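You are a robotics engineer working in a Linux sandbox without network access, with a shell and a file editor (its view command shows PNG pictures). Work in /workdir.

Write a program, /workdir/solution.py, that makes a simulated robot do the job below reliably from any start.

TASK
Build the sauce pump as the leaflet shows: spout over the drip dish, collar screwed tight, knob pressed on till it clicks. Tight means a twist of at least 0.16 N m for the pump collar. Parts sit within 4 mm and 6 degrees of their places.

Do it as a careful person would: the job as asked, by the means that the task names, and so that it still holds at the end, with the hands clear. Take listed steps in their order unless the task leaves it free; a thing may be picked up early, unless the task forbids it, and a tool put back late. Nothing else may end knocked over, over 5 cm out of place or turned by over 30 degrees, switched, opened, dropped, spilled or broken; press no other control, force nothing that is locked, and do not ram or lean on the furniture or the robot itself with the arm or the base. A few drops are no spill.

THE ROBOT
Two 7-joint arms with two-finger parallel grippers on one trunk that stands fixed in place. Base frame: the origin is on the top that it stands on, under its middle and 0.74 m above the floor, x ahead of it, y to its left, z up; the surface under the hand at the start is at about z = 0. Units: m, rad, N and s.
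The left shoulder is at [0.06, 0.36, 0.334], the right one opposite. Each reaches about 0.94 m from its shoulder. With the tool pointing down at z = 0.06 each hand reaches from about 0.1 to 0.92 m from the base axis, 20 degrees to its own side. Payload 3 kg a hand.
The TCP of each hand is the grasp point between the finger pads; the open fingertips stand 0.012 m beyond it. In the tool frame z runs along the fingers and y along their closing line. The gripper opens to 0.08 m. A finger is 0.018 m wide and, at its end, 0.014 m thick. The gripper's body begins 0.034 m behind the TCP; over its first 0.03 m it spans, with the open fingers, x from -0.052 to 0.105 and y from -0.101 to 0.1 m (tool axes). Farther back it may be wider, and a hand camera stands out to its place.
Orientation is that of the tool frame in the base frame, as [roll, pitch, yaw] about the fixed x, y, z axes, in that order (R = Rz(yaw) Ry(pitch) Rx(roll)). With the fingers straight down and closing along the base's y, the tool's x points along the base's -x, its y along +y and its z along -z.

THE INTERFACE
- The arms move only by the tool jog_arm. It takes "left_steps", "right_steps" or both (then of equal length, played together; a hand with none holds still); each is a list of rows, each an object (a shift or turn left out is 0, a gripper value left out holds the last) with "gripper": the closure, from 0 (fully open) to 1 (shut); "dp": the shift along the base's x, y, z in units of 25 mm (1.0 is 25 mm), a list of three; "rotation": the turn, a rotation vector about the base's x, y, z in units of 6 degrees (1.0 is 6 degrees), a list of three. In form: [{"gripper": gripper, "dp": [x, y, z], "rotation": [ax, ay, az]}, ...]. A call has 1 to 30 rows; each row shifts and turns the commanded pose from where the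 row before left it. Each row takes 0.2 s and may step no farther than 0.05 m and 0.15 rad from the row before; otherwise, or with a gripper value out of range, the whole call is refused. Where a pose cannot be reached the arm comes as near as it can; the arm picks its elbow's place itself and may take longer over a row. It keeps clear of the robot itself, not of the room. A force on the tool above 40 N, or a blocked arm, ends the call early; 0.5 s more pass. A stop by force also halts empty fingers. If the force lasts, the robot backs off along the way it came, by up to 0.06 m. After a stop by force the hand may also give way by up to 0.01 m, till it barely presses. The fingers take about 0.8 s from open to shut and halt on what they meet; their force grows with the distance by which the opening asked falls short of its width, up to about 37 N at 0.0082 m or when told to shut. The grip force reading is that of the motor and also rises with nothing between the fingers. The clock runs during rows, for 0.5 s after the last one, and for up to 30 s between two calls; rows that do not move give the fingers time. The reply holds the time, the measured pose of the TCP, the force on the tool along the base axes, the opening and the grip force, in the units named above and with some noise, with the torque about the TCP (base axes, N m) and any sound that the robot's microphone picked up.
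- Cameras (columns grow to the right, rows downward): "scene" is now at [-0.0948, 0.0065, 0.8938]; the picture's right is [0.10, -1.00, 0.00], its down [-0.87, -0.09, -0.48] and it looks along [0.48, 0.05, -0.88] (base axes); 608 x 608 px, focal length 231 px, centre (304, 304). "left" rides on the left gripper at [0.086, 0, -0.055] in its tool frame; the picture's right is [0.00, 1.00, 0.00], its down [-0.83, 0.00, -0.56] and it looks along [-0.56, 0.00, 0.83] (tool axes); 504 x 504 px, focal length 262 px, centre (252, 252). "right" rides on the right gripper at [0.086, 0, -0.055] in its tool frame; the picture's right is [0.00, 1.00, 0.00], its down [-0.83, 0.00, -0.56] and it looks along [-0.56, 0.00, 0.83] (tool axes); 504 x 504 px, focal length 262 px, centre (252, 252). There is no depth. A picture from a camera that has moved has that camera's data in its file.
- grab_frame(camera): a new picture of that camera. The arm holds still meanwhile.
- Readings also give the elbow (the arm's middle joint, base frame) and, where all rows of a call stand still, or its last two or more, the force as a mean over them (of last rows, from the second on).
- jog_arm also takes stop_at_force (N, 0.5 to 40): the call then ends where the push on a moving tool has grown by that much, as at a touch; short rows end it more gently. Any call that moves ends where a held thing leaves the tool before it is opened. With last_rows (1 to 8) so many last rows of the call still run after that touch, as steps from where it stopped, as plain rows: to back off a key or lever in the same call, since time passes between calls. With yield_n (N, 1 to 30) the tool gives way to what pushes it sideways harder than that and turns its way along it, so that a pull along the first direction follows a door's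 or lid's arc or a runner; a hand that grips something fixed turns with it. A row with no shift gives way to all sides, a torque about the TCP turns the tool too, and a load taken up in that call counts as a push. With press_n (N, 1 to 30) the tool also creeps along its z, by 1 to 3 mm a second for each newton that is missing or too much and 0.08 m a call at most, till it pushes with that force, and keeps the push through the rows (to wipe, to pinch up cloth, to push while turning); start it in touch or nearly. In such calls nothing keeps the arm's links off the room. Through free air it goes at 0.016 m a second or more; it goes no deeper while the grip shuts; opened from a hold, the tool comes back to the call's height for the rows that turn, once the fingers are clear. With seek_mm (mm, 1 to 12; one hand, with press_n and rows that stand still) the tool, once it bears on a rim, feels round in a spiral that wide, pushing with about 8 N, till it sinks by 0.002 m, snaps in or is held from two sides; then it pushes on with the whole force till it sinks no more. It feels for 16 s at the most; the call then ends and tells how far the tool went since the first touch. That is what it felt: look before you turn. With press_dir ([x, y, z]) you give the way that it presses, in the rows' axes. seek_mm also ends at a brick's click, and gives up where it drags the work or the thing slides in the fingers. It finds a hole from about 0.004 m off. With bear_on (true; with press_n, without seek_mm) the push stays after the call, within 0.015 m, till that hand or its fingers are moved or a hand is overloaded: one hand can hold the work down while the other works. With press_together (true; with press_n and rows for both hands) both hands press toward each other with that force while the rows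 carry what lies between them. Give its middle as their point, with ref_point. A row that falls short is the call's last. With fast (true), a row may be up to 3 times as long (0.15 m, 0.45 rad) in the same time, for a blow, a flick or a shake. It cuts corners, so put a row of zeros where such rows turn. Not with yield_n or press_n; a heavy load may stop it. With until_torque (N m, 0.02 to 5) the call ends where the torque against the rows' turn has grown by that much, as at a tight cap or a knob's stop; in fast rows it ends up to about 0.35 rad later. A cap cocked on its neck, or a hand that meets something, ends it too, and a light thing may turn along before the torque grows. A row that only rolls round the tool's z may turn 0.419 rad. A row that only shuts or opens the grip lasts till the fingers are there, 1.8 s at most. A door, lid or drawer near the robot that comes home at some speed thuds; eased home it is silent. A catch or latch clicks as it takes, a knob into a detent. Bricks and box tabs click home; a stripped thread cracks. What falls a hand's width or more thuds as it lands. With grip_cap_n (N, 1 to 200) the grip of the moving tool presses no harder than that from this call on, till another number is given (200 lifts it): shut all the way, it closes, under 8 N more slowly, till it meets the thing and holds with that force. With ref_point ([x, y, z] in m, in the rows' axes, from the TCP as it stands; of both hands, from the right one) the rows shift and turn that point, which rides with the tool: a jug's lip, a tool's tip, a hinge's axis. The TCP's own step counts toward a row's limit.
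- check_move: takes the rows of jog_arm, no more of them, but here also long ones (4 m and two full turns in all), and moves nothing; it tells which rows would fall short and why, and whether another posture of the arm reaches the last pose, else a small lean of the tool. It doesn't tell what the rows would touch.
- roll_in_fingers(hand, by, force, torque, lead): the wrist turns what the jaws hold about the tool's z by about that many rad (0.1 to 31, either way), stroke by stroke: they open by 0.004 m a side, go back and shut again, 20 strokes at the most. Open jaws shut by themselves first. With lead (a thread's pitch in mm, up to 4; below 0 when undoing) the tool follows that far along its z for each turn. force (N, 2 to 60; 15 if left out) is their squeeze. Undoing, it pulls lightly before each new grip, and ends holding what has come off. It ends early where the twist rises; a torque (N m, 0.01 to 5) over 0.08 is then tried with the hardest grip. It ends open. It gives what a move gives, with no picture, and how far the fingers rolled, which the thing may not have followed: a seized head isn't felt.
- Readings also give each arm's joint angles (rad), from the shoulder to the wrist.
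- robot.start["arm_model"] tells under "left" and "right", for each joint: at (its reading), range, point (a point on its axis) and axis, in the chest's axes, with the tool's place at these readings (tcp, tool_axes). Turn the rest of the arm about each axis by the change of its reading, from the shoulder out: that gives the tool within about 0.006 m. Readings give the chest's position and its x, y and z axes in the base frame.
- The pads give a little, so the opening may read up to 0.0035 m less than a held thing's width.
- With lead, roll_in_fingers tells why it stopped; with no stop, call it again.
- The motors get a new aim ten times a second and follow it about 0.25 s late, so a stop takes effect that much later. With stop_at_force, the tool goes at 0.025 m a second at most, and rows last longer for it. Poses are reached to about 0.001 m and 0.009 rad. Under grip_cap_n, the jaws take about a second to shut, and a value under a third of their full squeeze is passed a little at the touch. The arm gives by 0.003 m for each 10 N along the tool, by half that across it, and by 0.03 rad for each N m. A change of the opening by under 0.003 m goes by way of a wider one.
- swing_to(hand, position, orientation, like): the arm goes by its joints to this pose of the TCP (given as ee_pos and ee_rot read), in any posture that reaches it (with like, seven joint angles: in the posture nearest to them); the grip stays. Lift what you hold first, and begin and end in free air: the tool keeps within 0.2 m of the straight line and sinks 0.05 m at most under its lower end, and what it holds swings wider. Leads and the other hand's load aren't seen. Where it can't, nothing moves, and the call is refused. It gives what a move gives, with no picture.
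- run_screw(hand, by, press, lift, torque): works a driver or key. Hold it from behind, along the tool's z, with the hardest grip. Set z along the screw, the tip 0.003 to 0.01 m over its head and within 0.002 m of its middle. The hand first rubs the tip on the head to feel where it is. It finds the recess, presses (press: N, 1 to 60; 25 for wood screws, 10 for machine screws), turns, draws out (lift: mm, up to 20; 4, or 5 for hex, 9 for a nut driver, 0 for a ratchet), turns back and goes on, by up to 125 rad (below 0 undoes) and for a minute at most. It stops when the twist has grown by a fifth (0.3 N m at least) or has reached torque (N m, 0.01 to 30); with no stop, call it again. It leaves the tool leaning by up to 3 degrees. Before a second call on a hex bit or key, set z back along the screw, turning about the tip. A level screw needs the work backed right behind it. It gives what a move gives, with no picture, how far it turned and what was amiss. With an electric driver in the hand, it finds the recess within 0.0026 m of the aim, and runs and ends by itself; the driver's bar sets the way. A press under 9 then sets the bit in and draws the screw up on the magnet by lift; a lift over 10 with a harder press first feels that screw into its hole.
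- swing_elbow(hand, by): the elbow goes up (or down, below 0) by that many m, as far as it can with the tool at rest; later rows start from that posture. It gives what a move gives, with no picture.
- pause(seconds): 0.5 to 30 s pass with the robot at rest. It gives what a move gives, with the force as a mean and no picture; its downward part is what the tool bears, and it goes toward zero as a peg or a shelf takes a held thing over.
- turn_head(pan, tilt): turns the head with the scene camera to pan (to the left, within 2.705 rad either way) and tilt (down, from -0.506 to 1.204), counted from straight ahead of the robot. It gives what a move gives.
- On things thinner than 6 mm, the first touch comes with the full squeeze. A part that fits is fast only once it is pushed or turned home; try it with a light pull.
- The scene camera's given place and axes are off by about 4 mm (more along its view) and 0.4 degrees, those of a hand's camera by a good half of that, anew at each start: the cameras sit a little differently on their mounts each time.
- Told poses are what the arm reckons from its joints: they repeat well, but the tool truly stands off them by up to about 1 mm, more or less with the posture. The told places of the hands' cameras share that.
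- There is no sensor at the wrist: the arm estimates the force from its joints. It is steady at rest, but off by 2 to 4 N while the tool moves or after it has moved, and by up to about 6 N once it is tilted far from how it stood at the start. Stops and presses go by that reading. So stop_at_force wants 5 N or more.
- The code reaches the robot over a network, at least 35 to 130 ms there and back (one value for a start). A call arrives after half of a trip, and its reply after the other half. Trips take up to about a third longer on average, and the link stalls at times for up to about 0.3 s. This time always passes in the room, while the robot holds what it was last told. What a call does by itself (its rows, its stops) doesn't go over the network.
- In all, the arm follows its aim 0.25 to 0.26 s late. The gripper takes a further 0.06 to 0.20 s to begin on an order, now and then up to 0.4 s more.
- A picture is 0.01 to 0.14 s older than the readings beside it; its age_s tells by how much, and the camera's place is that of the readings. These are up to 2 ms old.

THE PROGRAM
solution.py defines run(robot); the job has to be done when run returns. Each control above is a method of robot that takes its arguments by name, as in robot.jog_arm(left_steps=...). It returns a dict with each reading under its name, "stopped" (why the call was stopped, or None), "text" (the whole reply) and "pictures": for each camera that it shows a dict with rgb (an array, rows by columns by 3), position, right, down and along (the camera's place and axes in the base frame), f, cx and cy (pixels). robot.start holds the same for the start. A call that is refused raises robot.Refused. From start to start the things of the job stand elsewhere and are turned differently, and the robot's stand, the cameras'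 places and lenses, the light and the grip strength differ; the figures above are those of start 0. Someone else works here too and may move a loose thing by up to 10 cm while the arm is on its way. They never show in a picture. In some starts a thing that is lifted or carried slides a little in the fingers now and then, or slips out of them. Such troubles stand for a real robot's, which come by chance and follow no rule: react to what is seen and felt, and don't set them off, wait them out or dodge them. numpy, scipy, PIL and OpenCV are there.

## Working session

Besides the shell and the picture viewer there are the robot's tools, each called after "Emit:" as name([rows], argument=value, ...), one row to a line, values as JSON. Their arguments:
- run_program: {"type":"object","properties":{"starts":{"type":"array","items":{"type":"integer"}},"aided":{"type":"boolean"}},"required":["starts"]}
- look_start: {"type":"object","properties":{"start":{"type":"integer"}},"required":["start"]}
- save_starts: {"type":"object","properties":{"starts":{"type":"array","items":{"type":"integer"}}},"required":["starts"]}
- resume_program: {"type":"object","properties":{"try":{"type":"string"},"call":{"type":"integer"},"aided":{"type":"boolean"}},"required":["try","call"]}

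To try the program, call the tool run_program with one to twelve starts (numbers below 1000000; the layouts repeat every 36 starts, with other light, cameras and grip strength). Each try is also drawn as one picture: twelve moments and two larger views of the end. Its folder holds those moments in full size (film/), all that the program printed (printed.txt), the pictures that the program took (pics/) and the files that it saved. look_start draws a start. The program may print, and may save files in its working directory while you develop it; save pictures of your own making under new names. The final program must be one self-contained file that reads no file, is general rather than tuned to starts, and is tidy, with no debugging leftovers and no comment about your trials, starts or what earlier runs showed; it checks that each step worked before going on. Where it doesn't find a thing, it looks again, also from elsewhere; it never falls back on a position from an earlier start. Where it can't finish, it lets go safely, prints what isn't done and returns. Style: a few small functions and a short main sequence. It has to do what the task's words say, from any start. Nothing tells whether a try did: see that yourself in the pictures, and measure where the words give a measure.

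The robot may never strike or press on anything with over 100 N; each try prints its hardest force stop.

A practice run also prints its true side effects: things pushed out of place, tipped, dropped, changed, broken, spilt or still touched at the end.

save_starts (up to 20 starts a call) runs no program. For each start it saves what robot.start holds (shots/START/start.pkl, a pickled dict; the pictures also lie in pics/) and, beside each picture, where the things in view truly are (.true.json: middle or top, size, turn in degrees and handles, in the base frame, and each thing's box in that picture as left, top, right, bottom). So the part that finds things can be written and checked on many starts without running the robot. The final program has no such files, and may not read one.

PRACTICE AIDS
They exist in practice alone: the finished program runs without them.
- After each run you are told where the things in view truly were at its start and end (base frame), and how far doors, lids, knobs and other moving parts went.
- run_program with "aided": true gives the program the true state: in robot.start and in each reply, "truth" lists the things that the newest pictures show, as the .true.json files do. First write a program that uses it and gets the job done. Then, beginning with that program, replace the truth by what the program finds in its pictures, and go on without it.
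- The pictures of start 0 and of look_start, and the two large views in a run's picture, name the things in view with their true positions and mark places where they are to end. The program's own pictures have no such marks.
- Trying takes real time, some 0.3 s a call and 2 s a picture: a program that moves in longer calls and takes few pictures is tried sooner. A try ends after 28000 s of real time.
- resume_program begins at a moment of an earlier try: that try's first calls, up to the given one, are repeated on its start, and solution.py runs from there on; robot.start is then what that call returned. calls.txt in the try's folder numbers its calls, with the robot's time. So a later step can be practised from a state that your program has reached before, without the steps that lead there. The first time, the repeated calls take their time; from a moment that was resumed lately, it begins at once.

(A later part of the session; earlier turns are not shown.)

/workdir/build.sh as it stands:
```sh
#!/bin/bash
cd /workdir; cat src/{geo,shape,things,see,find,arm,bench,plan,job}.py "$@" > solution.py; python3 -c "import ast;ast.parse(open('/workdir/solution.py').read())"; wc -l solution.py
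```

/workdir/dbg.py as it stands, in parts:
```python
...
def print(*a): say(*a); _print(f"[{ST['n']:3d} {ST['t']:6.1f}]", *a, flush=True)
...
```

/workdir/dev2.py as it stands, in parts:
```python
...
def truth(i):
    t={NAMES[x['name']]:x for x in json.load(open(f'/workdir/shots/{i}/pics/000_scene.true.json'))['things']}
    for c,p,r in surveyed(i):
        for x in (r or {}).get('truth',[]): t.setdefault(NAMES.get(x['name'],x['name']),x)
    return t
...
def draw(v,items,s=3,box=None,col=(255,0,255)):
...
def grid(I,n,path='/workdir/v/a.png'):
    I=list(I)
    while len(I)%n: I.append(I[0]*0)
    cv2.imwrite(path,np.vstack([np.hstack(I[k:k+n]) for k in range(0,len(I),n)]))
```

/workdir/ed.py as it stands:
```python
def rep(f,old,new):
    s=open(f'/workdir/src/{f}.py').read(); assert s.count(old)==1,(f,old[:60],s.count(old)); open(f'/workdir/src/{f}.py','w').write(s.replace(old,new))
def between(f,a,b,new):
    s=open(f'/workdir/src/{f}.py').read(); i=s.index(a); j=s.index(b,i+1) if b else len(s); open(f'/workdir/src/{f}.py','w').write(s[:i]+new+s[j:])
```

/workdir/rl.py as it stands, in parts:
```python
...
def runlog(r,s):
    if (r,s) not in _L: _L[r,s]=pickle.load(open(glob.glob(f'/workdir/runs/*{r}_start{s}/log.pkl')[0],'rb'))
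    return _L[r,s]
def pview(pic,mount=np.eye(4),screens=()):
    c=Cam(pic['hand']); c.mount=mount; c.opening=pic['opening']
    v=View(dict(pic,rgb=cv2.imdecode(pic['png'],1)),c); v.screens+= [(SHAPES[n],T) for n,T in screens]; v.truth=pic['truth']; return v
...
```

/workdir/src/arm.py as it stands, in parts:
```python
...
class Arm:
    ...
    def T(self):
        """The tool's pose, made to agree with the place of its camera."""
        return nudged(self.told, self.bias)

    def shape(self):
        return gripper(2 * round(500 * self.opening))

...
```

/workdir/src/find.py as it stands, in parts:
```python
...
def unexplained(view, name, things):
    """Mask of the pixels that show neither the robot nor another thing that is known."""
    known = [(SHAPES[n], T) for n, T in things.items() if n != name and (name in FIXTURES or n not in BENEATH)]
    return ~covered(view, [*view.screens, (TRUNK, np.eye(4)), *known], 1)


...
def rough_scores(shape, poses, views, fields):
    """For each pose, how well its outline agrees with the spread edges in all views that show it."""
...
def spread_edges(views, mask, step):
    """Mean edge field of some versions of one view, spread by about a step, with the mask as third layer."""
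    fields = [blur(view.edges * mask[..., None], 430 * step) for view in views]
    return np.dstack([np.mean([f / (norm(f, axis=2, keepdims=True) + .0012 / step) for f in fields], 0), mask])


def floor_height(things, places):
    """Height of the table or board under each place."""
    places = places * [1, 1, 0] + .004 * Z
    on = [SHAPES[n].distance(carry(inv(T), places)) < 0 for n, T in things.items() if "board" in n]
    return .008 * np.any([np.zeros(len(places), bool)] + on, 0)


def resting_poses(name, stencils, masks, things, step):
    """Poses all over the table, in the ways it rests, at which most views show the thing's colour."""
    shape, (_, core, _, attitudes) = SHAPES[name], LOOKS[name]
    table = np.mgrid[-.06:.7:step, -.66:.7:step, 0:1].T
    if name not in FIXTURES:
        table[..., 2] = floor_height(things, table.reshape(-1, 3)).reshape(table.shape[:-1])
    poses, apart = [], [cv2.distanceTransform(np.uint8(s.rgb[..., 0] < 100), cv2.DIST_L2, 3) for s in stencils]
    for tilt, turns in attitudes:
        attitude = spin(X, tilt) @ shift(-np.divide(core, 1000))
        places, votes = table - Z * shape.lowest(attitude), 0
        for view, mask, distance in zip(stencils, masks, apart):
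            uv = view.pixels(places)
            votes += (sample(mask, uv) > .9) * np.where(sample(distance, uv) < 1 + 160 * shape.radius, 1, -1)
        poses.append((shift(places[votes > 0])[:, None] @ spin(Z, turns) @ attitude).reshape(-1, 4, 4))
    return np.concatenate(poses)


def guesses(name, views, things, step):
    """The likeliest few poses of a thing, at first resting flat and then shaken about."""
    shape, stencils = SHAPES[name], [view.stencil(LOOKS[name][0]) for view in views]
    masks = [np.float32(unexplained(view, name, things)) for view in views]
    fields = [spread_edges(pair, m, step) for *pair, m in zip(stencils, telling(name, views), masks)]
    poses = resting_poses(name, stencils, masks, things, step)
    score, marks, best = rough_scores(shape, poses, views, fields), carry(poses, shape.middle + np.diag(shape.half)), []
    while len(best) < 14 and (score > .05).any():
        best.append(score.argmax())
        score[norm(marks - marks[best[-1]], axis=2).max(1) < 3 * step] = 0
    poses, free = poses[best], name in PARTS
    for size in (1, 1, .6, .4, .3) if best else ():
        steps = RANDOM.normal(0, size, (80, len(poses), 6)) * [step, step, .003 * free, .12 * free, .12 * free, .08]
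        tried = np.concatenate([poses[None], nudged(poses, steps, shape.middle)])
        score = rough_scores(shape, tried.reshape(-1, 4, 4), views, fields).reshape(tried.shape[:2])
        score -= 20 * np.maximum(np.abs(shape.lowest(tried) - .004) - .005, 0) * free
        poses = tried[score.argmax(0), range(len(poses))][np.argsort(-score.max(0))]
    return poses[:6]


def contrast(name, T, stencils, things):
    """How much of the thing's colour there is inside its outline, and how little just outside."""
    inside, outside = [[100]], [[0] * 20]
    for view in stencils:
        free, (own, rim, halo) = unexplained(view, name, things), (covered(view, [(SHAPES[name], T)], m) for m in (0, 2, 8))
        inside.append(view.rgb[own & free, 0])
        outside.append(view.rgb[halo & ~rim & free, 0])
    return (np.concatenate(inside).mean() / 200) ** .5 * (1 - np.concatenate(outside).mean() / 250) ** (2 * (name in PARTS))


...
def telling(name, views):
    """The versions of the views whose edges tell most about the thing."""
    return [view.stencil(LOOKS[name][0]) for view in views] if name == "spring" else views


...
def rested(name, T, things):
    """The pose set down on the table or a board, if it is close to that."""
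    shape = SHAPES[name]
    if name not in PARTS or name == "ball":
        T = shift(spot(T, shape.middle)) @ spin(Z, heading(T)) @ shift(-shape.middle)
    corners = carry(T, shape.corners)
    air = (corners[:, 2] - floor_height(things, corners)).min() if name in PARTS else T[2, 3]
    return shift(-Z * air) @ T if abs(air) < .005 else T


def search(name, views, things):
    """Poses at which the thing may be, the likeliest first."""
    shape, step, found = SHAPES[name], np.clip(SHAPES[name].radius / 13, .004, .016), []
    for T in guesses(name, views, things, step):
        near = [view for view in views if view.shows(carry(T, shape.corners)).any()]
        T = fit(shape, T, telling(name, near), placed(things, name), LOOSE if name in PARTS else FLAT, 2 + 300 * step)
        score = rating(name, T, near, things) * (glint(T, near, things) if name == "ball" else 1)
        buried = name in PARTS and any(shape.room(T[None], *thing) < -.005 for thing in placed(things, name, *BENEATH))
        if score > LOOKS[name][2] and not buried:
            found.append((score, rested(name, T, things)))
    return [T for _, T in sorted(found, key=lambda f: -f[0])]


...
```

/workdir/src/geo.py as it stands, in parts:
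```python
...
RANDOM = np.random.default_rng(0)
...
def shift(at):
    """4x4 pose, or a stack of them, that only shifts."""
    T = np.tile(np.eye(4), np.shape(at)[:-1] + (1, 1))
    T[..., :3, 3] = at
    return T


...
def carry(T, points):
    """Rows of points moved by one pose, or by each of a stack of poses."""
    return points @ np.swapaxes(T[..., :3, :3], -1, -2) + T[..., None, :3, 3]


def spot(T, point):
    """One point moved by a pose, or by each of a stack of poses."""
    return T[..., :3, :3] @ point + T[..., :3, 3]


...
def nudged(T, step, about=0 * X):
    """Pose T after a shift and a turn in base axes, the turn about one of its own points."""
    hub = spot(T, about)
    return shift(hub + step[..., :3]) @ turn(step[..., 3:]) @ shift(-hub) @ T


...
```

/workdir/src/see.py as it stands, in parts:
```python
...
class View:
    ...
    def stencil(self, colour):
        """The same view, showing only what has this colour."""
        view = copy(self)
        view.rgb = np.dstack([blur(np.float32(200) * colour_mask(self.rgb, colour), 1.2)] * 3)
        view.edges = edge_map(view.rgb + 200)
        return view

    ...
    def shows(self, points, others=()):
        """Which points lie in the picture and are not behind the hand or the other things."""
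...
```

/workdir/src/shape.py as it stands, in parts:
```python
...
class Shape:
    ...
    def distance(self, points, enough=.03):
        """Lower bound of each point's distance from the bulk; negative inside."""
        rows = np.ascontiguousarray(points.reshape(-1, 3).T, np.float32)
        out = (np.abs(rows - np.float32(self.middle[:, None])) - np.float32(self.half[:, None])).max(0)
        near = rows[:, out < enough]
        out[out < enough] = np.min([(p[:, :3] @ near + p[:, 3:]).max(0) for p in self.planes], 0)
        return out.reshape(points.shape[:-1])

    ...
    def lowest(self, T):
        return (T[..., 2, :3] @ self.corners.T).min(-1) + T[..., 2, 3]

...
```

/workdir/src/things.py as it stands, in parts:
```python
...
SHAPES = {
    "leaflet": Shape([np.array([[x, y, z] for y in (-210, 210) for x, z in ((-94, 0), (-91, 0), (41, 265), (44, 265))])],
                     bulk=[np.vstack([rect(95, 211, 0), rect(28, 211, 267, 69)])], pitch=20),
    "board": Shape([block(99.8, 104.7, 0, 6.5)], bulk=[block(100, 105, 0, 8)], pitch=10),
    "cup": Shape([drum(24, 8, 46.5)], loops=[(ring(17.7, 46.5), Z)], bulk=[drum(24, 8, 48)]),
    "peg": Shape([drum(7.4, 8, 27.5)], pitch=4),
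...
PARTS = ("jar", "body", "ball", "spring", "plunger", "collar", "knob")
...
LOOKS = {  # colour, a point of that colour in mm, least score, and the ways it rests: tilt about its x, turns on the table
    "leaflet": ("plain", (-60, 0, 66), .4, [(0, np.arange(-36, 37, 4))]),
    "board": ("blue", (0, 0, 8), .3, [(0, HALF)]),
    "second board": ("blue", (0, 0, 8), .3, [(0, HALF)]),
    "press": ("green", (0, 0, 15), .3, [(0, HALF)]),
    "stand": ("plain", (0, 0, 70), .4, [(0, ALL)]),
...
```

```bash
cd /workdir && cat src/job.py
```

```text
# ---------------------------------------------------------------- looking round

VANTAGES = [((.42, .25, .36), 120, 15), ((.33, -.08, .34), 80, 10), ((.25, .18, .36), 0, 30), ((.33, .44, .34), -80, 15)]


def park(bench):
    for arm in sorted(bench.arms, key=lambda arm: -norm(arm.q - PARK)):
        bench.travel(arm, PARK)


def survey(bench, wander):
    """Pictures of the whole table from both hands, from the usual vantages or from others."""
    views = []
    if bench.things:
        park(bench)
    bench.things["unseen"] = np.eye(4)
    try:
        park(bench)
        for arm, side in zip(bench.arms, (1, -1)):
            bench.grip(arm, .08)
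            for eye, azimuth, lean in VANTAGES:
                eye = np.multiply(eye, [1, side, 1]) + wander * RANDOM.uniform(-1, 1, (8, 3)) * [.1, .1, .02]
                attitude = spin(Z, side * azimuth + wander * RANDOM.uniform(-70, 70, 8)) @ spin(Y, lean) @ DOWN
                track, cost = bench.postures(arm, (shift(eye) @ attitude @ shift(-LENS[:3, 3]))[:, None])
                if cost.min() < np.inf:
                    bench.travel(arm, track[cost.argmin(), 0])
                    views.append(bench.look(arm))
            bench.travel(arm, PARK)
    finally:
        del bench.things["unseen"]
    return views


def take_stock(bench, needed):
    """Find what stands on the table, looking again from elsewhere until the stand and the needed part are found."""
    views, things = [], bench.things
    for wander in (0, 1, 1):
        views += survey(bench, wander or bench.mishaps > 1)
        stays = lambda n: n in things and n not in PARTS and support(SHAPES[n], things[n], views, placed(things, n)) > .35
        names = [name for name in LOOKS if name not in bench.built and not stays(name)]
        for name in names:
            things.pop(name, None)
        for name in names:
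            misled = lambda T: sum(n == name and norm(T[:3, 3] - at) < .015 for n, at in bench.empty)
            found = sorted(search(name, views, things), key=misled)
            if found:
                things[name] = found[0]
            if found and name == "stand":
                calibrate(bench.arms, views, things)
                for part in bench.built:
                    things[part] = seat(SEATS[part].host, things[SEATS[part].host], 1000 * things[part][2, 3])
        if needed in things and "stand" in things:
            return
    raise Trouble(f"the {needed if 'stand' in things else 'stand'} can't be found")


def sight(bench, name, arm):
    """Fit a loose part afresh from close by; one that isn't there any more is forgotten."""
    old, views = bench.things.pop(name), [bench.look(arm)]
    far = .003 if bench.other(arm).load else .01
    T = refit(name, old, views, bench.things, (.003, .003, .001, .03, .03, .08), (far, far, .001, .03, .03, 25 * far))
    least = .03 if name == "spring" else 1.1 * LOOKS[name][2]
    if not bench.other(arm).load and rating(name, T, views, bench.things) < least:
        bench.empty.append((name, old[:3, 3]))
        raise Trouble(f"the {name} isn't where it was")
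    bench.things[name] = rested(name, T, bench.things) if name == "ball" else T


def sight_built(bench, name, views):
    """The pose of the stand, or of a part built onto it, as these close views show it."""
    shape, others, T = SHAPES[name], placed(bench.things, name), bench.things[name]
    if name == "plunger":
        T = seat("body", sight_built(bench, "body", views), SEATS[name].rest)
    T = fit(shape, T, views, others, SNUG, 5, hub=0 * X)
    good, size = matched(shape, T, views, others)
    if good < .25 * size - 20:
        raise Trouble(f"the {name} isn't seen in its place")
    return T


def sight_load(bench, arm):
    """See how the part sits in the fingers; gives the view."""
    view, (name, pose, width, _) = bench.look(arm), arm.load
    T = refit(name, arm.T @ pose, [view], bench.things, (.001, .0007, .001, .01, .02, .03),
              (.005, .0007, .008, .015, .15, .04), arm.T, inv(pose)[:3, 3])
    if arm.opening < .004 and (width > 4 or support(SHAPES[name], T, [view], []) < .25):
        arm.load = None
        raise Trouble(f"the {name} has slipped out of the fingers")
    arm.load = arm.load._replace(pose=inv(arm.T) @ T)
    view.screens += arm.held()
    return view


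# ---------------------------------------------------------------- handling

def move(bench, arm, T, force=15):
    """Glide through what should be free air."""
    stopped = bench.glide(arm, T, stop_at_force=force)
    if stopped or norm(gap(arm.T, T)[:3]) > .006:
        raise Trouble(f"the {arm.hand} hand {'was ' + stopped if stopped else 'fell short'}")


def let_go(bench, arm):
    """Open the fingers a little and draw back."""
    bench.grip(arm, arm.opening + .011)
    arm.load = None
    bench.glide(arm, arm.T @ shift(-.07 * Z), stop_at_force=20)


def approach(bench, name):
    """Bring an open hand in front of a part; gives the arm and the grasp."""
    for _ in range(4):
        for margin in MARGINS:
            if plan := choose(bench, name, margin):
                break
        else:
            raise Trouble(f"no hand can take hold of the {name}")
        (arm, grasp, posture), before = plan, bench.things[name]
        if not bench.other(arm).load:
            bench.travel(bench.other(arm), PARK)
        bench.grip(arm, grasp.opening / 1000)
        bench.travel(arm, posture)
        sight(bench, name, arm)
        hand, tool = gripper(grasp.opening), bench.things[name] @ inv(before) @ grasp.tool
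        tool = shift(Z * max(0, .0012 - hand.lowest(tool))) @ tool
        room = tool_room(hand, None, backed(tool[None], [0, .012, .025, .04, .055]), bench.obstacles()).min()
        if room > min(margin, .001) - .0015 and norm(gap(grasp.tool, tool) / [.01, .01, .01, .15, .15, .15]) < 1:
            return arm, grasp._replace(tool=tool)
    raise Trouble(f"the {name} doesn't keep its place")


def pick(bench, name):
    """Take up a part from the table, or out of the other hand; gives the arm."""
    arm, grasp = approach(bench, name)
    move(bench, arm, grasp.tool @ shift(-.055 * Z))
    bench.glide(arm, grasp.tool, stop_at_force=10)
    if norm(gap(arm.T, grasp.tool)[:3]) > .003:
        raise Trouble(f"the hand is blocked on its way to the {name}")
    bench.grip(arm, 0)
    if not -5 < 1000 * arm.opening - grasp.grip.width < 3:
        raise Trouble(f"the fingers missed the {name}")
    arm.load, giver, T = grasp.grip, bench.other(arm), bench.things.pop(name)
    if giver.load:
        let_go(bench, giver)
        bench.travel(giver, PARK)
    else:
        bench.taken_from = T
        sight_load(bench, arm)
        seated = norm((T - bench.things["stand"])[:2, 3]) < .025
        move(bench, arm, shift(Z * (SEATS[name].stages[0][1] / 1000 - T[2, 3] if seated else .06)) @ arm.T, 25)
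    return arm


def pass_on(bench, arm):
    """Let the other hand take the held part by its top; gives that arm."""
    sight_load(bench, arm)
    bench.travel(arm, offering(bench, arm))
    sight_load(bench, arm)
    bench.things[arm.load.name] = arm.T @ arm.load.pose
    return pick(bench, arm.load.name)


def hover(bench, arm, goals, rise):
    """Carry the held part over the handiest of the goal poses; gives that goal."""
    sight_load(bench, arm)
    cost, goal, posture = set_down(bench, arm, arm.load, goals, rise)
    if cost == np.inf:
        raise Trouble(f"the {arm.load.name} can't be set down as it is held")
    bench.travel(arm, posture)
    return goal


def put_back(bench, arm):
    """Set the held part down where it was found, as it lay or upright."""
    name, T = arm.load.name, bench.taken_from
    place = spot(T, SHAPES[name].middle) * [1, 1, 0]
    upright = shift(place + Z * floor_height(bench.things, place[None])[0]) @ spin(Z, ROUND)
    goal = hover(bench, arm, np.concatenate([T[None], upright]), .06)
    sight_load(bench, arm)
    move(bench, arm, shift(.05 * Z) @ goal @ inv(arm.load.pose))
    bench.glide(arm, shift(-.001 * Z) @ goal @ inv(arm.load.pose), pace=.003, stop_at_force=6)
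    let_go(bench, arm)
    bench.things[name] = goal


# ---------------------------------------------------------------- building

Seat = namedtuple("Seat", "host stages rest turns")
SEATS = {  # what a part sits on; over what, and at which heights in mm, it is lined up on its way down and then let go;
    # the height at which it rests; and how it may be turned there
    "stand": Seat(None, [], 0, ONE),
    "jar": Seat("stand", [("stand", 125), ("stand", 105), ("stand", 15)], 15, (0, 180)),
    "body": Seat("jar", [("jar", 150), ("jar", 42), ("jar", 27)], 27, ONE),
    "ball": Seat("body", [("body", 195), ("body", 180), ("body", 171)], 30, ROUND),
    "spring": Seat("body", [("body", 197), ("body", 173), ("body", 158), ("body", 125)], 35, ROUND),
    "plunger": Seat("body", [("body", 190), ("body", 173), ("body", 158), ("body", 110)], 110, ROUND),
    "collar": Seat("body", [("plunger", 236), ("plunger", 204), ("body", 173), ("body", 162)], 162, ROUND),
    "knob": Seat("plunger", [("plunger", 236), ("plunger", 219), ("plunger", 203)], 202, ROUND),
}
TIGHT = 154  # the collar's height in mm when it is screwed home


def seat(host, T, height, turns=0):
    """Upright poses at that height in line with the top of the host, which has pose T."""
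    top = SHAPES[host].corners[:, 2].max()
    at = spot(T, top * Z) + Z * ((height - SEATS[host].rest) / 1000 - top)
    return shift(at) @ spin(Z, heading(T) + np.array(turns))


def targets(bench, name):
    """The poses in which a part may be let go, and how far above them it is first lined up."""
    (_, first), *_, (host, last) = SEATS[name].stages
    return seat(host, bench.things[host], last, SEATS[name].turns), (first - last) / 1000


def nearest(arm, tools):
    return tools[norm(gap(arm.T, tools)[:, 3:], axis=1).argmin()]


def descend(bench, arm):
    """Ease the held part into its seat, pecking in a widening spiral round a rim in the way; tells whether it got there."""
    (_, stages, _, turns), jams, views = SEATS[arm.load.name], Counter(), []
    for (host, _), (_, below) in zip(stages, stages[1:]):
        for lift in (0, *[.003] * 15):
            views = views[:1] + [sight_load(bench, arm)]
            T = nearest(arm, seat(host, sight_built(bench, host, views), below, turns) @ inv(arm.load.pose))
            T = shift(spot(turn(2.4 * jams[host] * Z), .0008 * jams[host] ** .5 * X)) @ T
            if norm(gap(arm.T, T)[3:]) > .25:
                return False
            held = (arm.T @ arm.load.pose - T @ arm.load.pose)[2, 3]
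            move(bench, arm, shift(Z * (held + lift)) @ T)
            bench.glide(arm, shift(-.001 * Z) @ T, pace=.0015, stop_at_force=6)
            if arm.T[2, 3] < T[2, 3] + .0022:
                break
            jams[host] += 1
        else:
            return False
    return True


def clicked(bench, arm):
    """Press the knob on; tells whether its click was heard."""
    bench.jog(arm, [{}] * 5, press_n=10, press_dir=[0, 0, -1])
    return "snap" in bench.heard or "click" in bench.heard


def insert(bench, arm):
    """Put the held part into its seat, drawing it back and lining it up anew where it doesn't go in."""
    name = arm.load.name
    for _ in range(2):
        hover(bench, arm, *targets(bench, name))
        bench.heard = ""
        if descend(bench, arm) and (name != "knob" or clicked(bench, arm)):
            return
        move(bench, arm, shift(Z * (SEATS[name].stages[0][1] / 1000 - (arm.T @ arm.load.pose)[2, 3])) @ arm.T, 25)
    raise Trouble(f"the {name} doesn't go in")


def confirm(bench, arm, name, height):
    """See, or hear, that a part that was let go sits in its place."""
    things, host = bench.things, SEATS[name].host
    things[name] = seat(host, things[host], height)
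    if name in ("ball", "spring"):
        if "thud" not in bench.heard and search(name, survey(bench, 0), things):
            del things[name]
            raise Trouble(f"the {name} hasn't dropped into the body")
        return
    views = [bench.look(arm)]
    place = seat(host, sight_built(bench, host, views), height)
    things[name] = refit(name, place, views, things, SNUG, (.004, .004, .003, .04, .04, .04), hub=0 * X)
    off = gap(place, things[name]) / [.007, .007, .0035, .1, .1, .1]
    if np.abs(off).max() > 1 or support(SHAPES[name], things[name], views, placed(things, name)) < .25:
        raise Trouble(f"the {name} doesn't sit in its place")


def install(bench, name):
    """Take up a part, pass it to the other hand if it lay awkwardly, and build it in."""
    arm = pick(bench, name)
    if not arm.load.final:
        arm = pass_on(bench, arm)
    insert(bench, arm)
    let_go(bench, arm)
    confirm(bench, arm, name, SEATS[name].rest)


def straddle(bench):
    """Bring an open, upright hand down round the collar as far as the plunger's rod allows; gives the arm."""
    above = lambda body: seat("body", body, 181, ROUND) @ DOWN
    plans = [(arm, *bench.postures(arm, backed(above(bench.things["body"]), [0, .035, .07]))) for arm in bench.arms]
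    arm, track, cost = min(plans, key=lambda plan: plan[2].min() - .2 * norm(plan[0].q - PARK))
    if cost.min() == np.inf:
        raise Trouble("no hand reaches the collar from above")
    bench.travel(bench.other(arm), PARK)
    bench.grip(arm, .058)
    bench.travel(arm, track[cost.argmin(), -1])
    for height in (.045, .005):
        T = nearest(arm, above(sight_built(bench, "body", [bench.look(arm)])))
        move(bench, arm, shift(Z * max(height, arm.T[2, 3] - T[2, 3] - .01)) @ T)
        move(bench, arm, shift(Z * height) @ T)
    bench.glide(arm, shift(-.005 * Z) @ T, pace=.001, stop_at_force=5)
    move(bench, arm, shift(.0005 * Z) @ arm.T)
    return arm


def tighten(bench, name):
    """Screw the collar down till a fresh grip meets nearly twice the twist that is asked; undo one that binds early."""
    arm, turned = straddle(bench), 0
    for _ in range(4):
        reply = bench.call("roll_in_fingers", hand=arm.hand, by=22, force=30, torque=.3)
        turned += reply["fingers rolled"]
        if "twist" in str(reply["stopped"]) and reply["fingers rolled"] < .2:
            break
    else:
        raise Trouble("the collar doesn't get tight")
    let_go(bench, arm)
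    try:
        confirm(bench, arm, name, TIGHT)
    except Trouble:
        bench.call("roll_in_fingers", hand=straddle(bench).hand, by=-np.clip(turned, 1, 20).item(), force=30, torque=1)
        raise


# ---------------------------------------------------------------- the job

def recover(bench):
    """After a mishap: draw the empty hands out of the clutter and put down what is held."""
    for arm in sorted(bench.arms, key=lambda arm: bool(arm.load)):
        try:
            if arm.load:
                bench.things.pop(arm.load.name, None)
                bench.travel(bench.other(arm), PARK)
                put_back(bench, arm)
        except Trouble:
            if arm.load:
                bench.glide(arm, shift(-Z * (tool_room(arm.shape(), arm.load, arm.T[None], [])[0] + .001)) @ arm.T, stop_at_force=6)
        if arm.load or bench.room(arm, arm.q[None]) < .015:
            let_go(bench, arm)


def persist(bench, step, name):
    """Try a step until it has worked, taking stock anew where that is needed; tells whether it did work."""
    for bench.mishaps in range(7):
        try:
            if name not in bench.things or "stand" not in bench.things or bench.mishaps > 1:
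                take_stock(bench, name)
            step(bench, name)
            return True
        except Trouble as trouble:
            print(f"Mishap: {trouble}.")
            recover(bench)
    return False


def raise_hands(bench):
    rows = {f"{arm.hand}_steps": [{"dp": [0, 0, (.4 - arm.T[2, 3]) / .025 / 6]}] * 6 for arm in bench.arms}
    bench.call("jog_arm", **rows)


def run(robot):
    bench = Bench(robot)
    steps = [(install, name) for name in PARTS[:-1]] + [(tighten, "collar"), (install, "knob")]
    raise_hands(bench)
    while steps and persist(bench, *steps[0]):
        bench.built.append(steps.pop(0)[1])
    with suppress(Trouble):
        park(bench)
    for step, name in steps:
        print(f"Not done: {step.__name__} the {name}.")
```

```bash
cd /workdir && cat dbg.py lg ed.py rl.py t7.py exp.py; ls runs | tail -20; nproc
```

```text
# ================================================================ DEV ONLY
import pickle, time, traceback
np.set_printoptions(precision=4, suppress=True, linewidth=160)
NAMES = {'pump stand':'stand','sauce jar':'jar','pump body':'body','valve ball':'ball','pump spring':'spring','pump plunger':'plunger','pump collar':'collar','pump knob':'knob','pump leaflet':'leaflet','press base':'press'}
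LOG, ST = [], {'truth': {}, 't': 0, 'n': 0, 'pics': []}
_print, FULL = print, open('full.txt', 'w')
def say(*a): _print(f"[{ST['n']:3d} {ST['t']:6.1f}]", *a, file=FULL, flush=True)
def print(*a): say(*a); _print(f"[{ST['n']:3d} {ST['t']:6.1f}]", *a, flush=True)
def _truth(r):
    if r.get('truth'):
        ST['truth'] = {NAMES.get(x['name'], x['name']): x for x in r['truth']}
_call = Bench.call
def call(self, control, **k):
    ST['n'] += 1
    if ST['t'] > 1150: raise RuntimeError('dev time cap')
    r = _call(self, control, **k); ST['t'] = r.get('t', ST['t'])
    rows = k.get('left_steps') or k.get('right_steps') or []
    d = np.sum([x.get('dp', [0, 0, 0]) for x in rows], 0) * 25 if rows else ''
    hand = 'L' if 'left_steps' in k or k.get('hand') == 'left' else 'R'; a = self.arms[hand == 'R']
    opts = {x: y for x, y in k.items() if 'steps' not in x and x not in ('position', 'orientation', 'like', 'hand')}
    heard = [l for l in r['text'].splitlines() if l.startswith('heard')]
    say('   ', hand, control, len(rows) or '', np.round(d, 1) if rows else '', rows[0].get('gripper', '') if rows else '', opts or '', '->', (a.T[:3, 3] * 1000).round(1), f'w{a.opening*1000:.1f}', 'F', np.round(r[a.hand + '_ft_force'], 1), r['stopped'] or '', heard or '')
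    return r
Bench.call = call
def look(self, arm):
    ST['n'] += 1
    r = self.robot.grab_frame(camera=arm.hand); _truth(r); p = r['pictures'][arm.hand]
    view = View(p, arm); arm.bias = gap(arm.told, view.tool); view.idx = len(ST['pics'])
    ST['pics'].append(dict({k: v for k, v in p.items() if k != 'rgb'}, png=cv2.imencode('.png', p['rgb'])[1], hand=arm.hand, opening=arm.opening, truth=ST['truth'], told=arm.told, call=ST['n']))
    return view
Bench.look = look
def versus(name, T):
    x = ST['truth'].get(name)
    if not x or T is None: return ''
    c = carry(T, SHAPES[name].corners); mid = spot(T, SHAPES[name].middle)
    return f"| err {((mid - x['centre']) * 1000).round(1)} tilt {np.degrees(np.arccos(np.clip(T[2,2],-1,1))):.1f}/{x['tilt']} yaw {heading(T):.0f}/{x['yaw']}"
_refit = refit
def refit(name, T, views, things, tight, loose, axes=np.eye(4), hub=None):
    P = _refit(name, T, views, things, tight, loose, axes, hub); g = gap(T @ shift(SHAPES[name].middle), P @ shift(SHAPES[name].middle))
    LOG.append(dict(kind=traceback.extract_stack()[-2].name, name=name, T=T, P=P, views=[(v.idx, v.arm.mount, [(n, S) for (s, S) in v.screens[1:] for n in SHAPES if SHAPES[n] is s]) for v in views], things=dict(things), tight=tight, loose=loose, axes=axes, hub=hub))
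    say(f"#{len(LOG)-1}", LOG[-1]['kind'], name, 'moved', (g[:3] * 1000).round(1), np.degrees(g[3:]).round(1), f"sup {support(SHAPES[name], P, telling(name, views), placed(things, name)):.2f} " + (f"rat {rating(name, P, views, things):.2f}" if LOG[-1]['kind']=='sight' else ''), versus(name, P))
    return P
_search = search
def search(name, views, things):
    f = _search(name, views, things); say('search', name, len(f), f[0][:3, 3] if f else '', versus(name, f[0]) if f else ''); return f
_choose = choose
def choose(bench, name, margin):
    t0 = time.process_time(); p = _choose(bench, name, margin)
    say('choose', name, margin, f'{time.process_time()-t0:.1f}s', p and (p[0].hand, 'axis', p[1].tool[:3, 2].round(2), 'open', p[1].opening, 'final' if p[1].grip.final else 'PASS', round(float(p[1].cost), 2))); return p
_sb = sight_built
def sight_built(bench, name, views):
    P = _sb(bench, name, views); T = bench.things[name]
    LOG.append(dict(kind='sight_built', name=name, T=T, P=P, views=[(v.idx, v.arm.mount, [(n, S) for (s, S) in v.screens[1:] for n in SHAPES if SHAPES[n] is s]) for v in views], things=dict(bench.things)))
    say(f"#{len(LOG)-1}", 'sight_built', name, 'moved', (gap(T, P)[:3] * 1000).round(1), f"sup {support(SHAPES[name], P, views, placed(bench.things, name)):.2f}", versus(name, P)); return P
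_persist = persist
def persist(bench, step, name):
    say('=====', step.__name__, name); ST['bench'] = bench
    try: return _persist(bench, step, name)
    finally: ST.setdefault('states', []).append((ST['n'], step.__name__, name, dict(bench.things), [a.mount for a in bench.arms]))
_run = run
def run(robot):
    _truth(robot.start)
    try: _run(robot)
    except Exception: print(traceback.format_exc())
    finally:
        import resource; print('END cpu', round(time.process_time()), 'MB', resource.getrusage(0).ru_maxrss // 1000); pickle.dump((LOG, ST['pics'], ST.get('states')), open('log.pkl', 'wb'))
#!/bin/bash
# lg run start from to [grep]
sed -e 's/stopped in row \([0-9]*\) ([a-z]* hand): the \([a-z]*\) .*\(now\|got\|one\)/STOP\1 \2/' -e "s/{'\([a-z_]*\)': /{\1 /" -e 's/stop_at_force/saf/; s/grip_cap_n/cap/; s/jog_arm/jog/; s/  */ /g; s/\[ /[/g; s/ \]/]/g; s/\(\.[0-9][0-9][0-9]\)[0-9]*/\1/g; s/\[0 0 0\]//; s/sight_/s_/' runs/*$1_start$2/full.txt | awk -v a=${3:-0} -v b=${4:-9999} '{ if ($0 ~ /^\[[0-9]+ /) n=substr($1,2)+0; if (n>=a && n<=b) print }' | grep -E "${5:-.}" | cut -c1-${W:-190}
def rep(f,old,new):
    s=open(f'/workdir/src/{f}.py').read(); assert s.count(old)==1,(f,old[:60],s.count(old)); open(f'/workdir/src/{f}.py','w').write(s.replace(old,new))
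def between(f,a,b,new):
    s=open(f'/workdir/src/{f}.py').read(); i=s.index(a); j=s.index(b,i+1) if b else len(s); open(f'/workdir/src/{f}.py','w').write(s[:i]+new+s[j:])
import os; os.environ['OMP_NUM_THREADS']=os.environ['OPENBLAS_NUM_THREADS']='1'
exec(open('/workdir/dev2.py').read())
_L={}
def runlog(r,s):
    if (r,s) not in _L: _L[r,s]=pickle.load(open(glob.glob(f'/workdir/runs/*{r}_start{s}/log.pkl')[0],'rb'))
    return _L[r,s]
def pview(pic,mount=np.eye(4),screens=()):
    c=Cam(pic['hand']); c.mount=mount; c.opening=pic['opening']
    v=View(dict(pic,rgb=cv2.imdecode(pic['png'],1)),c); v.screens+= [(SHAPES[n],T) for n,T in screens]; v.truth=pic['truth']; return v
def entry(r,s,k):
    LOG,pics,_=runlog(r,s); e=LOG[k]; return e,[pview(pics[i],m,sc) for i,m,sc in e['views']]
if __name__=='__main__' and sys.argv[0].endswith('rl.py'):
    I=[]
    for a in sys.argv[1:]:
        r,s,ks=a.split(':')
        for k in ks.split(','):
            raw=k.endswith('r'); st=k.endswith('s'); k=int(k.rstrip('rs')); e,V=entry(r,s,k); v=V[-1]; sh=SHAPES[e['name']]
            if st: v=v.stencil(LOOKS[e['name']][0])
            im=draw(v,[] if raw else [(sh,e['P'])],float(os.environ.get('S',1.6)),(spot(e['P'],sh.middle),420)).astype(np.uint8)
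            cv2.putText(im,f'{s}#{k}',(5,20),0,.6,(0,255,255),2); I.append(im)
    grid(I,min(len(I),int(os.environ.get('N',3))))
exec(open('rl.py').read().split("if __name__")[0])
LOG,pics,states=runlog('023',2); e=LOG[69]; mounts=dict(zip(('left','right'),states[-1][4]))
for lo,hi in ((271,291),(373,395),(526,551),(608,630)):
    V=[pview(p,mounts[p['hand']]) for p in pics if lo<p['call']<hi]; W=dict(e['things']); W.pop('knob',None)
    print(len(V))
    for T in search('knob',V,W): print(T[:3,3],round(np.degrees(np.arccos(T[2,2]))),round(rating('knob',T,V,W),2))

def run(robot):
    b = Bench(robot); a = b.arms[1]
    LG, _, states = pickle.load(open('/workdir/runs/023_start2/log.pkl','rb'))
    e = LG[67]; b.things.update(e['things']); b.things.pop('knob', None)
    for arm, m in zip(b.arms, states[-2][4]): arm.mount = m
    a.load = Grip('knob', inv(a.T) @ LG[68]['P'], 22, False)
    print('q', a.q.round(2))
    goal = offering(b, a); print('goal', goal.round(2), a.form(goal)[0].round(2))
    way = b.route(a, goal); print(way.round(2))
    def go(q):
        T = a.form(q)[0]
        try:
            r = b.call("swing_to", hand=a.hand, position=T[:3, 3].tolist(), like=q.tolist(), orientation=Rotation.from_matrix(T[:3, :3]).as_euler("xyz").tolist()); print('ok', a.q.round(2), q.round(2), r['stopped']); return True
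        except Trouble as t: print('REF', q.round(2), T[:3, 3], t); return False
    for q in way[1:]:
        if not go(q):
            for x in np.linspace(a.q, q, 7)[1:]: go(x)
    T = e['P']; place = spot(T, SHAPES['knob'].middle) * [1, 1, 0]
013_start7
014_start7
015_start7
016_start7
017_start7
018_start7
019_start1
019_start7
020_start7
021_start3
021_start7
022_start2
022_start3
023_start2
023_start40
023_start50
023_start66
024_start50
025_start50
026_start2
2
```

```bash
cd /workdir && cat dev2.py ev1.py ev2.py; python3 - <<'E'
exec(open('ed.py').read())
rep('find','''    places = places * [1, 1, 0] + .004 * Z
    on = [SHAPES[n].distance(carry(inv(T), places)) < 0 for n, T in things.items() if "board" in n]
    return .008 * np.any([np.zeros(len(places), bool)] + on, 0)
''','''    on = [(np.abs(carry(inv(T), places)[..., :2]) < SHAPES[n].half[:2]).all(-1) for n, T in things.items() if "board" in n]
    return .008 * np.any([np.zeros(places.shape[:-1], bool)] + on, 0)


def air(name, poses, things):
    """How far a part at each pose is above the table or board."""
    corners = carry(poses, SHAPES[name].corners)
    return (corners[..., 2] - floor_height(things, corners)).min(-1)
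''')
rep('find',"table[..., 2] = floor_height(things, table.reshape(-1, 3)).reshape(table.shape[:-1])","table[..., 2] = floor_height(things, table)")
rep('find',"score -= 20 * np.maximum(np.abs(shape.lowest(tried) - .004) - .005, 0) * free","score -= 20 * np.maximum(np.abs(air(name, tried, things) - .002) - .003, 0) if free else 0")
rep('find','''    corners = carry(T, shape.corners)
    air = (corners[:, 2] - floor_height(things, corners)).min() if name in PARTS else T[2, 3]
    return shift(-Z * air) @ T if abs(air) < .005 else T
''','''    height = air(name, T, things) if name in PARTS else T[2, 3]
    return shift(-Z * height) @ T if abs(height) < .005 else T
''')
E
./build.sh; time python3 t7.py
```

```text
import pickle,json,glob,time,sys,os
for f in os.environ.get('SRC','geo shape things see find arm bench plan job').split(): exec(compile(open(f'/workdir/src/{f}.py').read(),f+'.py','exec'))
np.set_printoptions(precision=4,suppress=True,linewidth=160)
class Fake:
    class Refused(Exception): pass
    def __init__(s,i): s.start=pickle.load(open(f'/workdir/shots/{i}/start.pkl','rb'))
class Cam:
    def __init__(s,hand): s.hand=hand; s.mount=np.eye(4); s.opening=.08
NAMES={'pump stand':'stand','sauce jar':'jar','pump body':'body','valve ball':'ball','pump spring':'spring','pump plunger':'plunger','pump collar':'collar','pump knob':'knob','pump leaflet':'leaflet','pump parts board':'parts board','pump jar board':'jar board','press base':'press'}
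def surveyed(i): return pickle.load(open(glob.glob(f'/workdir/runs/00[6-9]_start{i}/survey.pkl')[0],'rb'))
def truth(i):
    t={NAMES[x['name']]:x for x in json.load(open(f'/workdir/shots/{i}/pics/000_scene.true.json'))['things']}
    for c,p,r in surveyed(i):
        for x in (r or {}).get('truth',[]): t.setdefault(NAMES.get(x['name'],x['name']),x)
    return t
def sviews(i,cams=None):
    cams=cams or {h:Cam(h) for h in('left','right')}
    return [View(p,cams[c]) for c,p,r in surveyed(i)[1:9]],cams
def draw(v,items,s=3,box=None,col=(255,0,255)):
    im=cv2.resize(v.rgb[...,::-1].astype(np.uint8),None,fx=s,fy=s,interpolation=cv2.INTER_CUBIC)
    for sh,T in items:
        p,n,l,_=v.outline(sh,T,[o for o in items if o[0] is not sh],np.zeros(1))
        for (x,y),(a,b) in zip(v.pixels(p)*s-.5,n):
            cv2.line(im,(int((x-2*b)*16),int((y+2*a)*16)),(int((x+2*b)*16),int((y-2*a)*16)),col,1,cv2.LINE_AA,4)
    if box is not None:
        c,w=box; c=v.pixels(np.array(c)[None])[0]*s
        im=cv2.getRectSubPix(im,(w,w),tuple(map(float,c)))
    return im[::-1,::-1].copy()
def grid(I,n,path='/workdir/v/a.png'):
    I=list(I)
    while len(I)%n: I.append(I[0]*0)
    cv2.imwrite(path,np.vstack([np.hstack(I[k:k+n]) for k in range(0,len(I),n)]))
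import os; os.environ['OMP_NUM_THREADS']=os.environ['OPENBLAS_NUM_THREADS']='1'
exec(open('dev2.py').read()); cv2.setNumThreads(1)
def err(n,T,t):
    c=spot(T,SHAPES[n].middle if n!='body' else np.array([.021,0,.07])); return norm(c-t['centre'])*1000
for i in map(int,sys.argv[1:]):
    V,cams=sviews(i); t=truth(i); W={}; out=[]; t0=time.time()
    for n in LOOKS:
        F=search(n,V,W)
        if not F: out.append(f'{n}:NONE'); continue
        sc=rating(n,F[0],V,W); other=[rating(n,T,V,W) for T in F if norm(spot(T,SHAPES[n].middle)-spot(F[0],SHAPES[n].middle))>.02]
        W[n]=F[0]
        if n=='stand': calibrate(list(cams.values()),V,W)
        e=err(n,W[n],t[n]) if n in t else -1
        if 'board' in n: e=min(norm(W[n][:2,3]-t[m]['centre'][:2]) for m in('jar board','parts board','pump jar board','pump parts board') if m in t)*1000
        if n in('cup','peg'): e=0
        if e>4 or other or sc<1.3*LOOKS[n][2]: out.append(f"{n} {sc:.2f}/{max(other+[0]):.2f} {e:.0f}{'!!' if e>5 else ''}")
    print(i,round(time.time()-t0),' | '.join(out).replace('0.','.'),flush=True)
    pickle.dump((W,{h:c.mount for h,c in cams.items()}),open(f"fits/{i}.pkl","wb"))
# offline planner test on the fitted worlds with a teleporting robot
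import os; os.environ['OMP_NUM_THREADS']=os.environ['OPENBLAS_NUM_THREADS']='1'
exec(open('dev2.py').read()); cv2.setNumThreads(1)
NS=[0]
def swing(self,arm,a,b): arm.q=b; arm.told=arm.form(b)[0]; NS[0]+=1
Bench.swing=swing
def tele(arm,T): q,ok=arm.solve(T[None],arm.q[None],rounds=15); arm.q=q[0]; arm.told=T; return ok[0]
def deg(c): return round(float(np.degrees(np.arccos(np.clip(c,-1,1)))))
def plan_for(b,n):
    for k,j in enumerate(MARGINS):
        p=choose(b,n,j)
        if p: return p,k
    raise Trouble('NOGRASP')
for i in map(int,sys.argv[1:]):
    b=Bench(Fake(i)); W,M=pickle.load(open(f'fits/{i}.pkl','rb')); out=[]; t0=time.time()
    for a in b.arms: swing(b,a,0,PARK)
    b.things.update({n:rested(n,T,W) for n,T in W.items()})
    for n in PARTS:
        t1=time.time(); NS[0]=0; txt=n[:2]+':'
        if n in os.environ.get('ONLY',n):
          try:
            (a,g,q),k=plan_for(b,n); b.travel(b.other(a),PARK); a.opening=g.opening/1000; b.travel(a,q); tele(a,g.tool); a.opening=g.grip.width/1000
            a.load=g.grip; del b.things[n]; tele(a,shift(.06*Z)@a.T); txt+=f"{a.hand[0]}{deg(-g.tool[2,2])}{'j'*k} c{g.cost:.1f}"
            if not g.grip.final:
                b.travel(a,offering(b,a)); b.things[n]=a.T@a.load.pose; txt+=f' PASS z{inv(g.grip.pose)[2,3]*1000:.0f} th{deg(-g.grip.pose[2,2])} lean{deg(b.things[n][2,2])} '; o=a
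                (a,g,q),k=plan_for(b,n); a.opening=g.opening/1000; b.travel(a,q); tele(a,g.tool); a.opening=g.grip.width/1000
                a.load=g.grip; del b.things[n]; o.load=None; o.opening+=.011; tele(o,o.T@shift(-.07*Z)); b.travel(o,PARK); txt+=f"{a.hand[0]}{deg(-g.tool[2,2])}{'j'*k} c{g.cost:.1f}"
            c,goal,q2=set_down(b,a,a.load,*targets(b,n)); b.travel(a,q2); T=goal@inv(g.grip.pose); tele(a,T); a.load=None; a.opening+=.01; tele(a,T@shift(-.07*Z))
            txt+=f">{deg(-T[2,2])*int(np.sign(T[2,0]+1e-6))}+{c:.1f} s{NS[0]}"+(f' {time.time()-t1:.0f}s' if time.time()-t1>6 else '')
          except Trouble as e: txt+=f' TROUBLE {e}'; [swing(b,a,0,PARK) for a in b.arms]; [setattr(a,'load',None) for a in b.arms]
          out.append(txt)
        b.things[n]=seat(SEATS[n].host,b.things[SEATS[n].host],SEATS[n].rest)
    print(i,f'{time.time()-t0:.0f}s',' | '.join(out),flush=True)
if sys.argv[1:] and "ev2" in sys.argv[0]: import resource; print("MB",resource.getrusage(0).ru_maxrss//1000)
1409 solution.py
8
[ 0.3415 -0.2087  0.0371] 178 0.72
[ 0.3412 -0.2048  0.0017] 11 0.67
[ 0.3418 -0.2045  0.0019] 12 0.67
[ 0.3326 -0.2089  0.0055] 27 0.61
[ 0.335  -0.2022  0.0061] 28 0.55
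[ 0.3485 -0.2155  0.0075] 35 0.54
8
[ 0.3396 -0.2107  0.037 ] 180 0.74
[ 0.3396 -0.2107  0.037 ] 180 0.74
[ 0.339  -0.2135  0.0021] 9 0.65
[ 0.3374 -0.2122  0.0036] 8 0.6
[ 0.3302 -0.2189  0.007 ] 41 0.57
[ 0.3288 -0.2166  0.0071] 41 0.56
8
[ 0.3269 -0.2281  0.0068] 35 0.61
[ 0.3212 -0.22    0.0033] 6 0.6
[ 0.3245 -0.2306  0.0092] 42 0.6
[ 0.3227 -0.2306  0.0092] 42 0.59
[ 0.322  -0.218   0.0083] 2 0.5
[ 0.3181 -0.2294  0.0092] 40 0.56
8
[ 0.331  -0.2089  0.037 ] 180 0.78
[ 0.3307 -0.2091 -0.0025] 1 0.76
[ 0.3309 -0.2131  0.0015] 12 0.7
[ 0.3394 -0.2104  0.0052] 25 0.62
[ 0.3261 -0.2191  0.0084] 37 0.56
[ 0.3357 -0.2189  0.0146] 37 0.45
real	0m7.820s
user	0m7.414s
sys	0m0.365s
```

```bash
cd /workdir && cat > t8.py <<'E'
exec(open('rl.py').read().split("if __name__")[0])
LOG,pics,states=runlog('023',2); e=LOG[69]; mounts=dict(zip(('left','right'),states[-1][4]))
lo,hi=526,551
V=[pview(p,mounts[p['hand']]) for p in pics if lo<p['call']<hi]; W=dict(e['things']); W.pop('knob',None)
print(V[-1].truth.get('knob'))
import sys
src=open('src/find.py').read()
name='knob'; step=.004
shape, stencils = SHAPES[name], [view.stencil(LOOKS[name][0]) for view in V]
masks = [np.float32(unexplained(view, name, W)) for view in V]
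fields = [spread_edges(pair, m, step) for *pair, m in zip(stencils, telling(name, V), masks)]
poses = resting_poses(name, stencils, masks, W, step)
score=rough_scores(shape, poses, V, fields)
tilt=np.degrees(np.arccos(np.clip(poses[:,2,2],-1,1))).round()
for t in np.unique(tilt):
    k=np.flatnonzero(tilt==t); j=k[score[k].argmax()]; print(t,len(k),score[j],poses[j][:3,3])
for T in guesses(name,V,W,step): print(T[:3,3],round(np.degrees(np.arccos(T[2,2]))))
F=search(name,V,W); T=F[0]
I=[draw(v,[(shape,T)],4,(spot(T,shape.middle),300)) for v in V if v.shows(spot(T,shape.middle)[None])[0]]
grid(I,4)
E
rm -f v/a.png; python3 t8.py
```

```text
{'name': 'pump knob', 'centre': [0.322, -0.221, 0.023], 'size': [0.038, 0.038, 0.029], 'yaw': 99.0, 'tilt': 180, 'foot_top_z': [0.008, 0.037]}
0.0 117 0.41456047226131054 [ 0.324 -0.216  0.008]
62.0 1755 0.37326101331681677 [ 0.3273 -0.2355  0.0177]
90.0 1755 0.22257647194597863 [ 0.3277 -0.2376  0.027 ]
180.0 120 0.3961599981262435 [ 0.324 -0.22   0.037]
[ 0.3224 -0.2174  0.0081] 5
[ 0.3202 -0.2164  0.0079] 4
[ 0.3186 -0.2272  0.0133] 35
[ 0.3152 -0.2276  0.0143] 41
[ 0.3281 -0.2315  0.0157] 51
[ 0.3158 -0.2187  0.0115] 21
```

View /workdir/v/a.png

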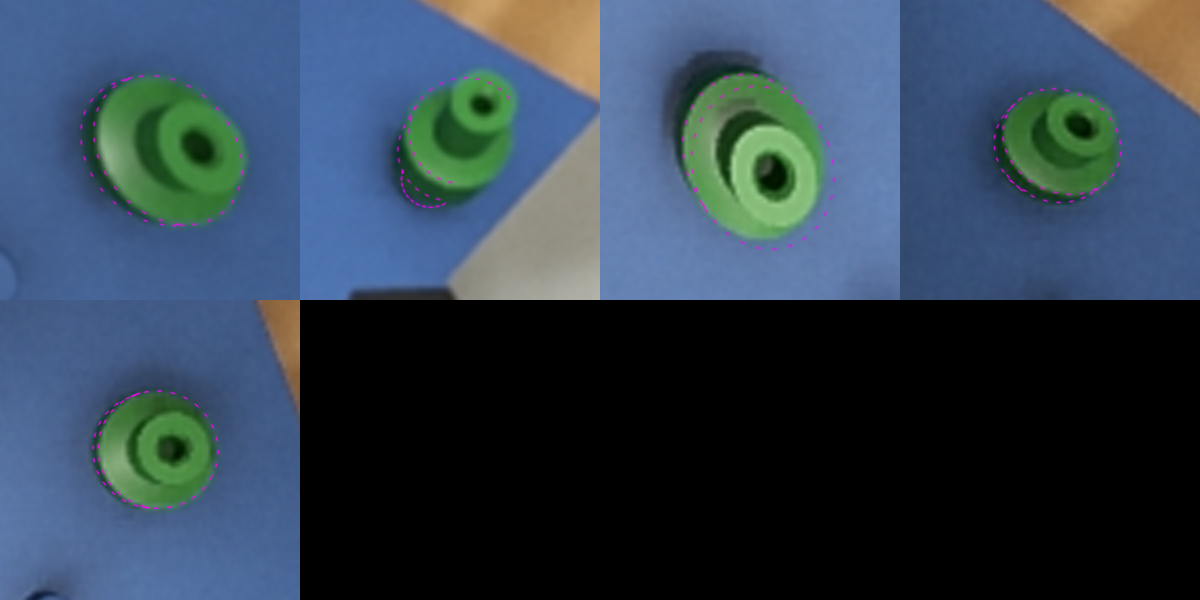

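```bash
cd /workdir && python3 - <<'E'
exec(open('ed.py').read())
between('find','def guesses(','def contrast(','''def varied(shape, poses, score, apart, count):
    """The best few poses that differ from each other, with a leaning toward different ways of resting."""
    marks, score, best = carry(poses, shape.middle + np.diag(shape.half)), score * (score > .05), []
    while len(best) < count and score.any():
        best.append(k := score.argmax())
        score *= (norm(marks - marks[k], axis=2).max(1) > apart) * (1 - .08 * (poses[:, 2, :3] @ poses[k, 2, :3] > .9))
    return poses[best]


def guesses(name, views, things, step):
    """The likeliest few poses of a thing, at first resting flat and then shaken about."""
    shape, stencils, free = SHAPES[name], [view.stencil(LOOKS[name][0]) for view in views], name in PARTS
    masks = [np.float32(unexplained(view, name, things)) for view in views]
    fields = [spread_edges(pair, m, step) for *pair, m in zip(stencils, telling(name, views), masks)]
    poses = resting_poses(name, stencils, masks, things, step)
    poses = varied(shape, poses, rough_scores(shape, poses, views, fields), 3 * step, 14)
    if not len(poses):
        return poses
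    for size in (1, 1, .6, .4, .3):
        steps = RANDOM.normal(0, size, (80, len(poses), 6)) * [step, step, .003 * free, .12 * free, .12 * free, .08]
        tried = np.concatenate([poses[None], nudged(poses, steps, shape.middle)])
        score = rough_scores(shape, tried.reshape(-1, 4, 4), views, fields).reshape(tried.shape[:2])
        score -= 20 * np.maximum(np.abs(air(name, tried, things) - .002) - .003, 0) if free else 0
        poses = tried[score.argmax(0), range(len(poses))]
    return varied(shape, poses, score.max(0), step / 2, 7)


''')
rep('find','''        buried = name in PARTS''','''        score *= 1 + 50 * min(0, air(name, T, things) + .002) * (name in PARTS)
        buried = name in PARTS''')
E
./build.sh; time python3 t7.py; cp -r fits fits_old; (python3 ev1.py $(seq 0 17) > e1a.txt &  python3 ev1.py $(seq 18 35) > e1b.txt; wait); cat e1a.txt e1b.txt
```

```text
1417 solution.py
8
[ 0.3415 -0.2086  0.0371] 178 0.72
[ 0.3412 -0.2052  0.0017] 10 0.66
[ 0.3416 -0.205   0.0017] 11 0.66
[ 0.3512 -0.2089  0.0068] 31 0.59
[ 0.3335 -0.2063  0.0052] 26 0.6
[ 0.3495 -0.2141  0.0079] 34 0.54
[ 0.3306 -0.2083  0.0093] 39 0.49
8
[ 0.3396 -0.2107  0.037 ] 180 0.74
[ 0.3396 -0.2107  0.037 ] 180 0.74
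[ 0.3389 -0.2104  0.0086] 3 0.44
[ 0.3373 -0.2103  0.0043] 7 0.58
[ 0.3316 -0.2207  0.0159] 46 0.42
[ 0.3392 -0.2233  0.0168] 54 0.4
[ 0.3393 -0.2236  0.017 ] 55 0.38
8
[ 0.3226 -0.2209  0.037 ] 180 0.74
[ 0.3226 -0.2209  0.037 ] 180 0.74
[ 0.3224 -0.2178  0.0084] 2 0.5
[ 0.3242 -0.2313  0.0097] 45 0.59
[ 0.3223 -0.2299  0.0084] 39 0.6
[ 0.321  -0.2325  0.01  ] 49 0.56
[ 0.3279 -0.2263  0.0051] 30 0.63
8
[ 0.331  -0.2089  0.037 ] 180 0.78
[ 0.3334 -0.2201  0.0149] 39 0.44
[ 0.3307 -0.2091 -0.0025] 1 0.76
[ 0.3311 -0.209  -0.0027] 1 0.76
[ 0.3278 -0.2206  0.0163] 49 0.41
[ 0.3197 -0.211   0.0057] 39 0.6
[ 0.3209 -0.208   0.0042] 33 0.63
Still running in the background as job /tmp/bash_jobs.1000/0c17f933cb4b (pid 6965).
real	0m7.944s
user	0m7.613s
sys	0m0.327s
```

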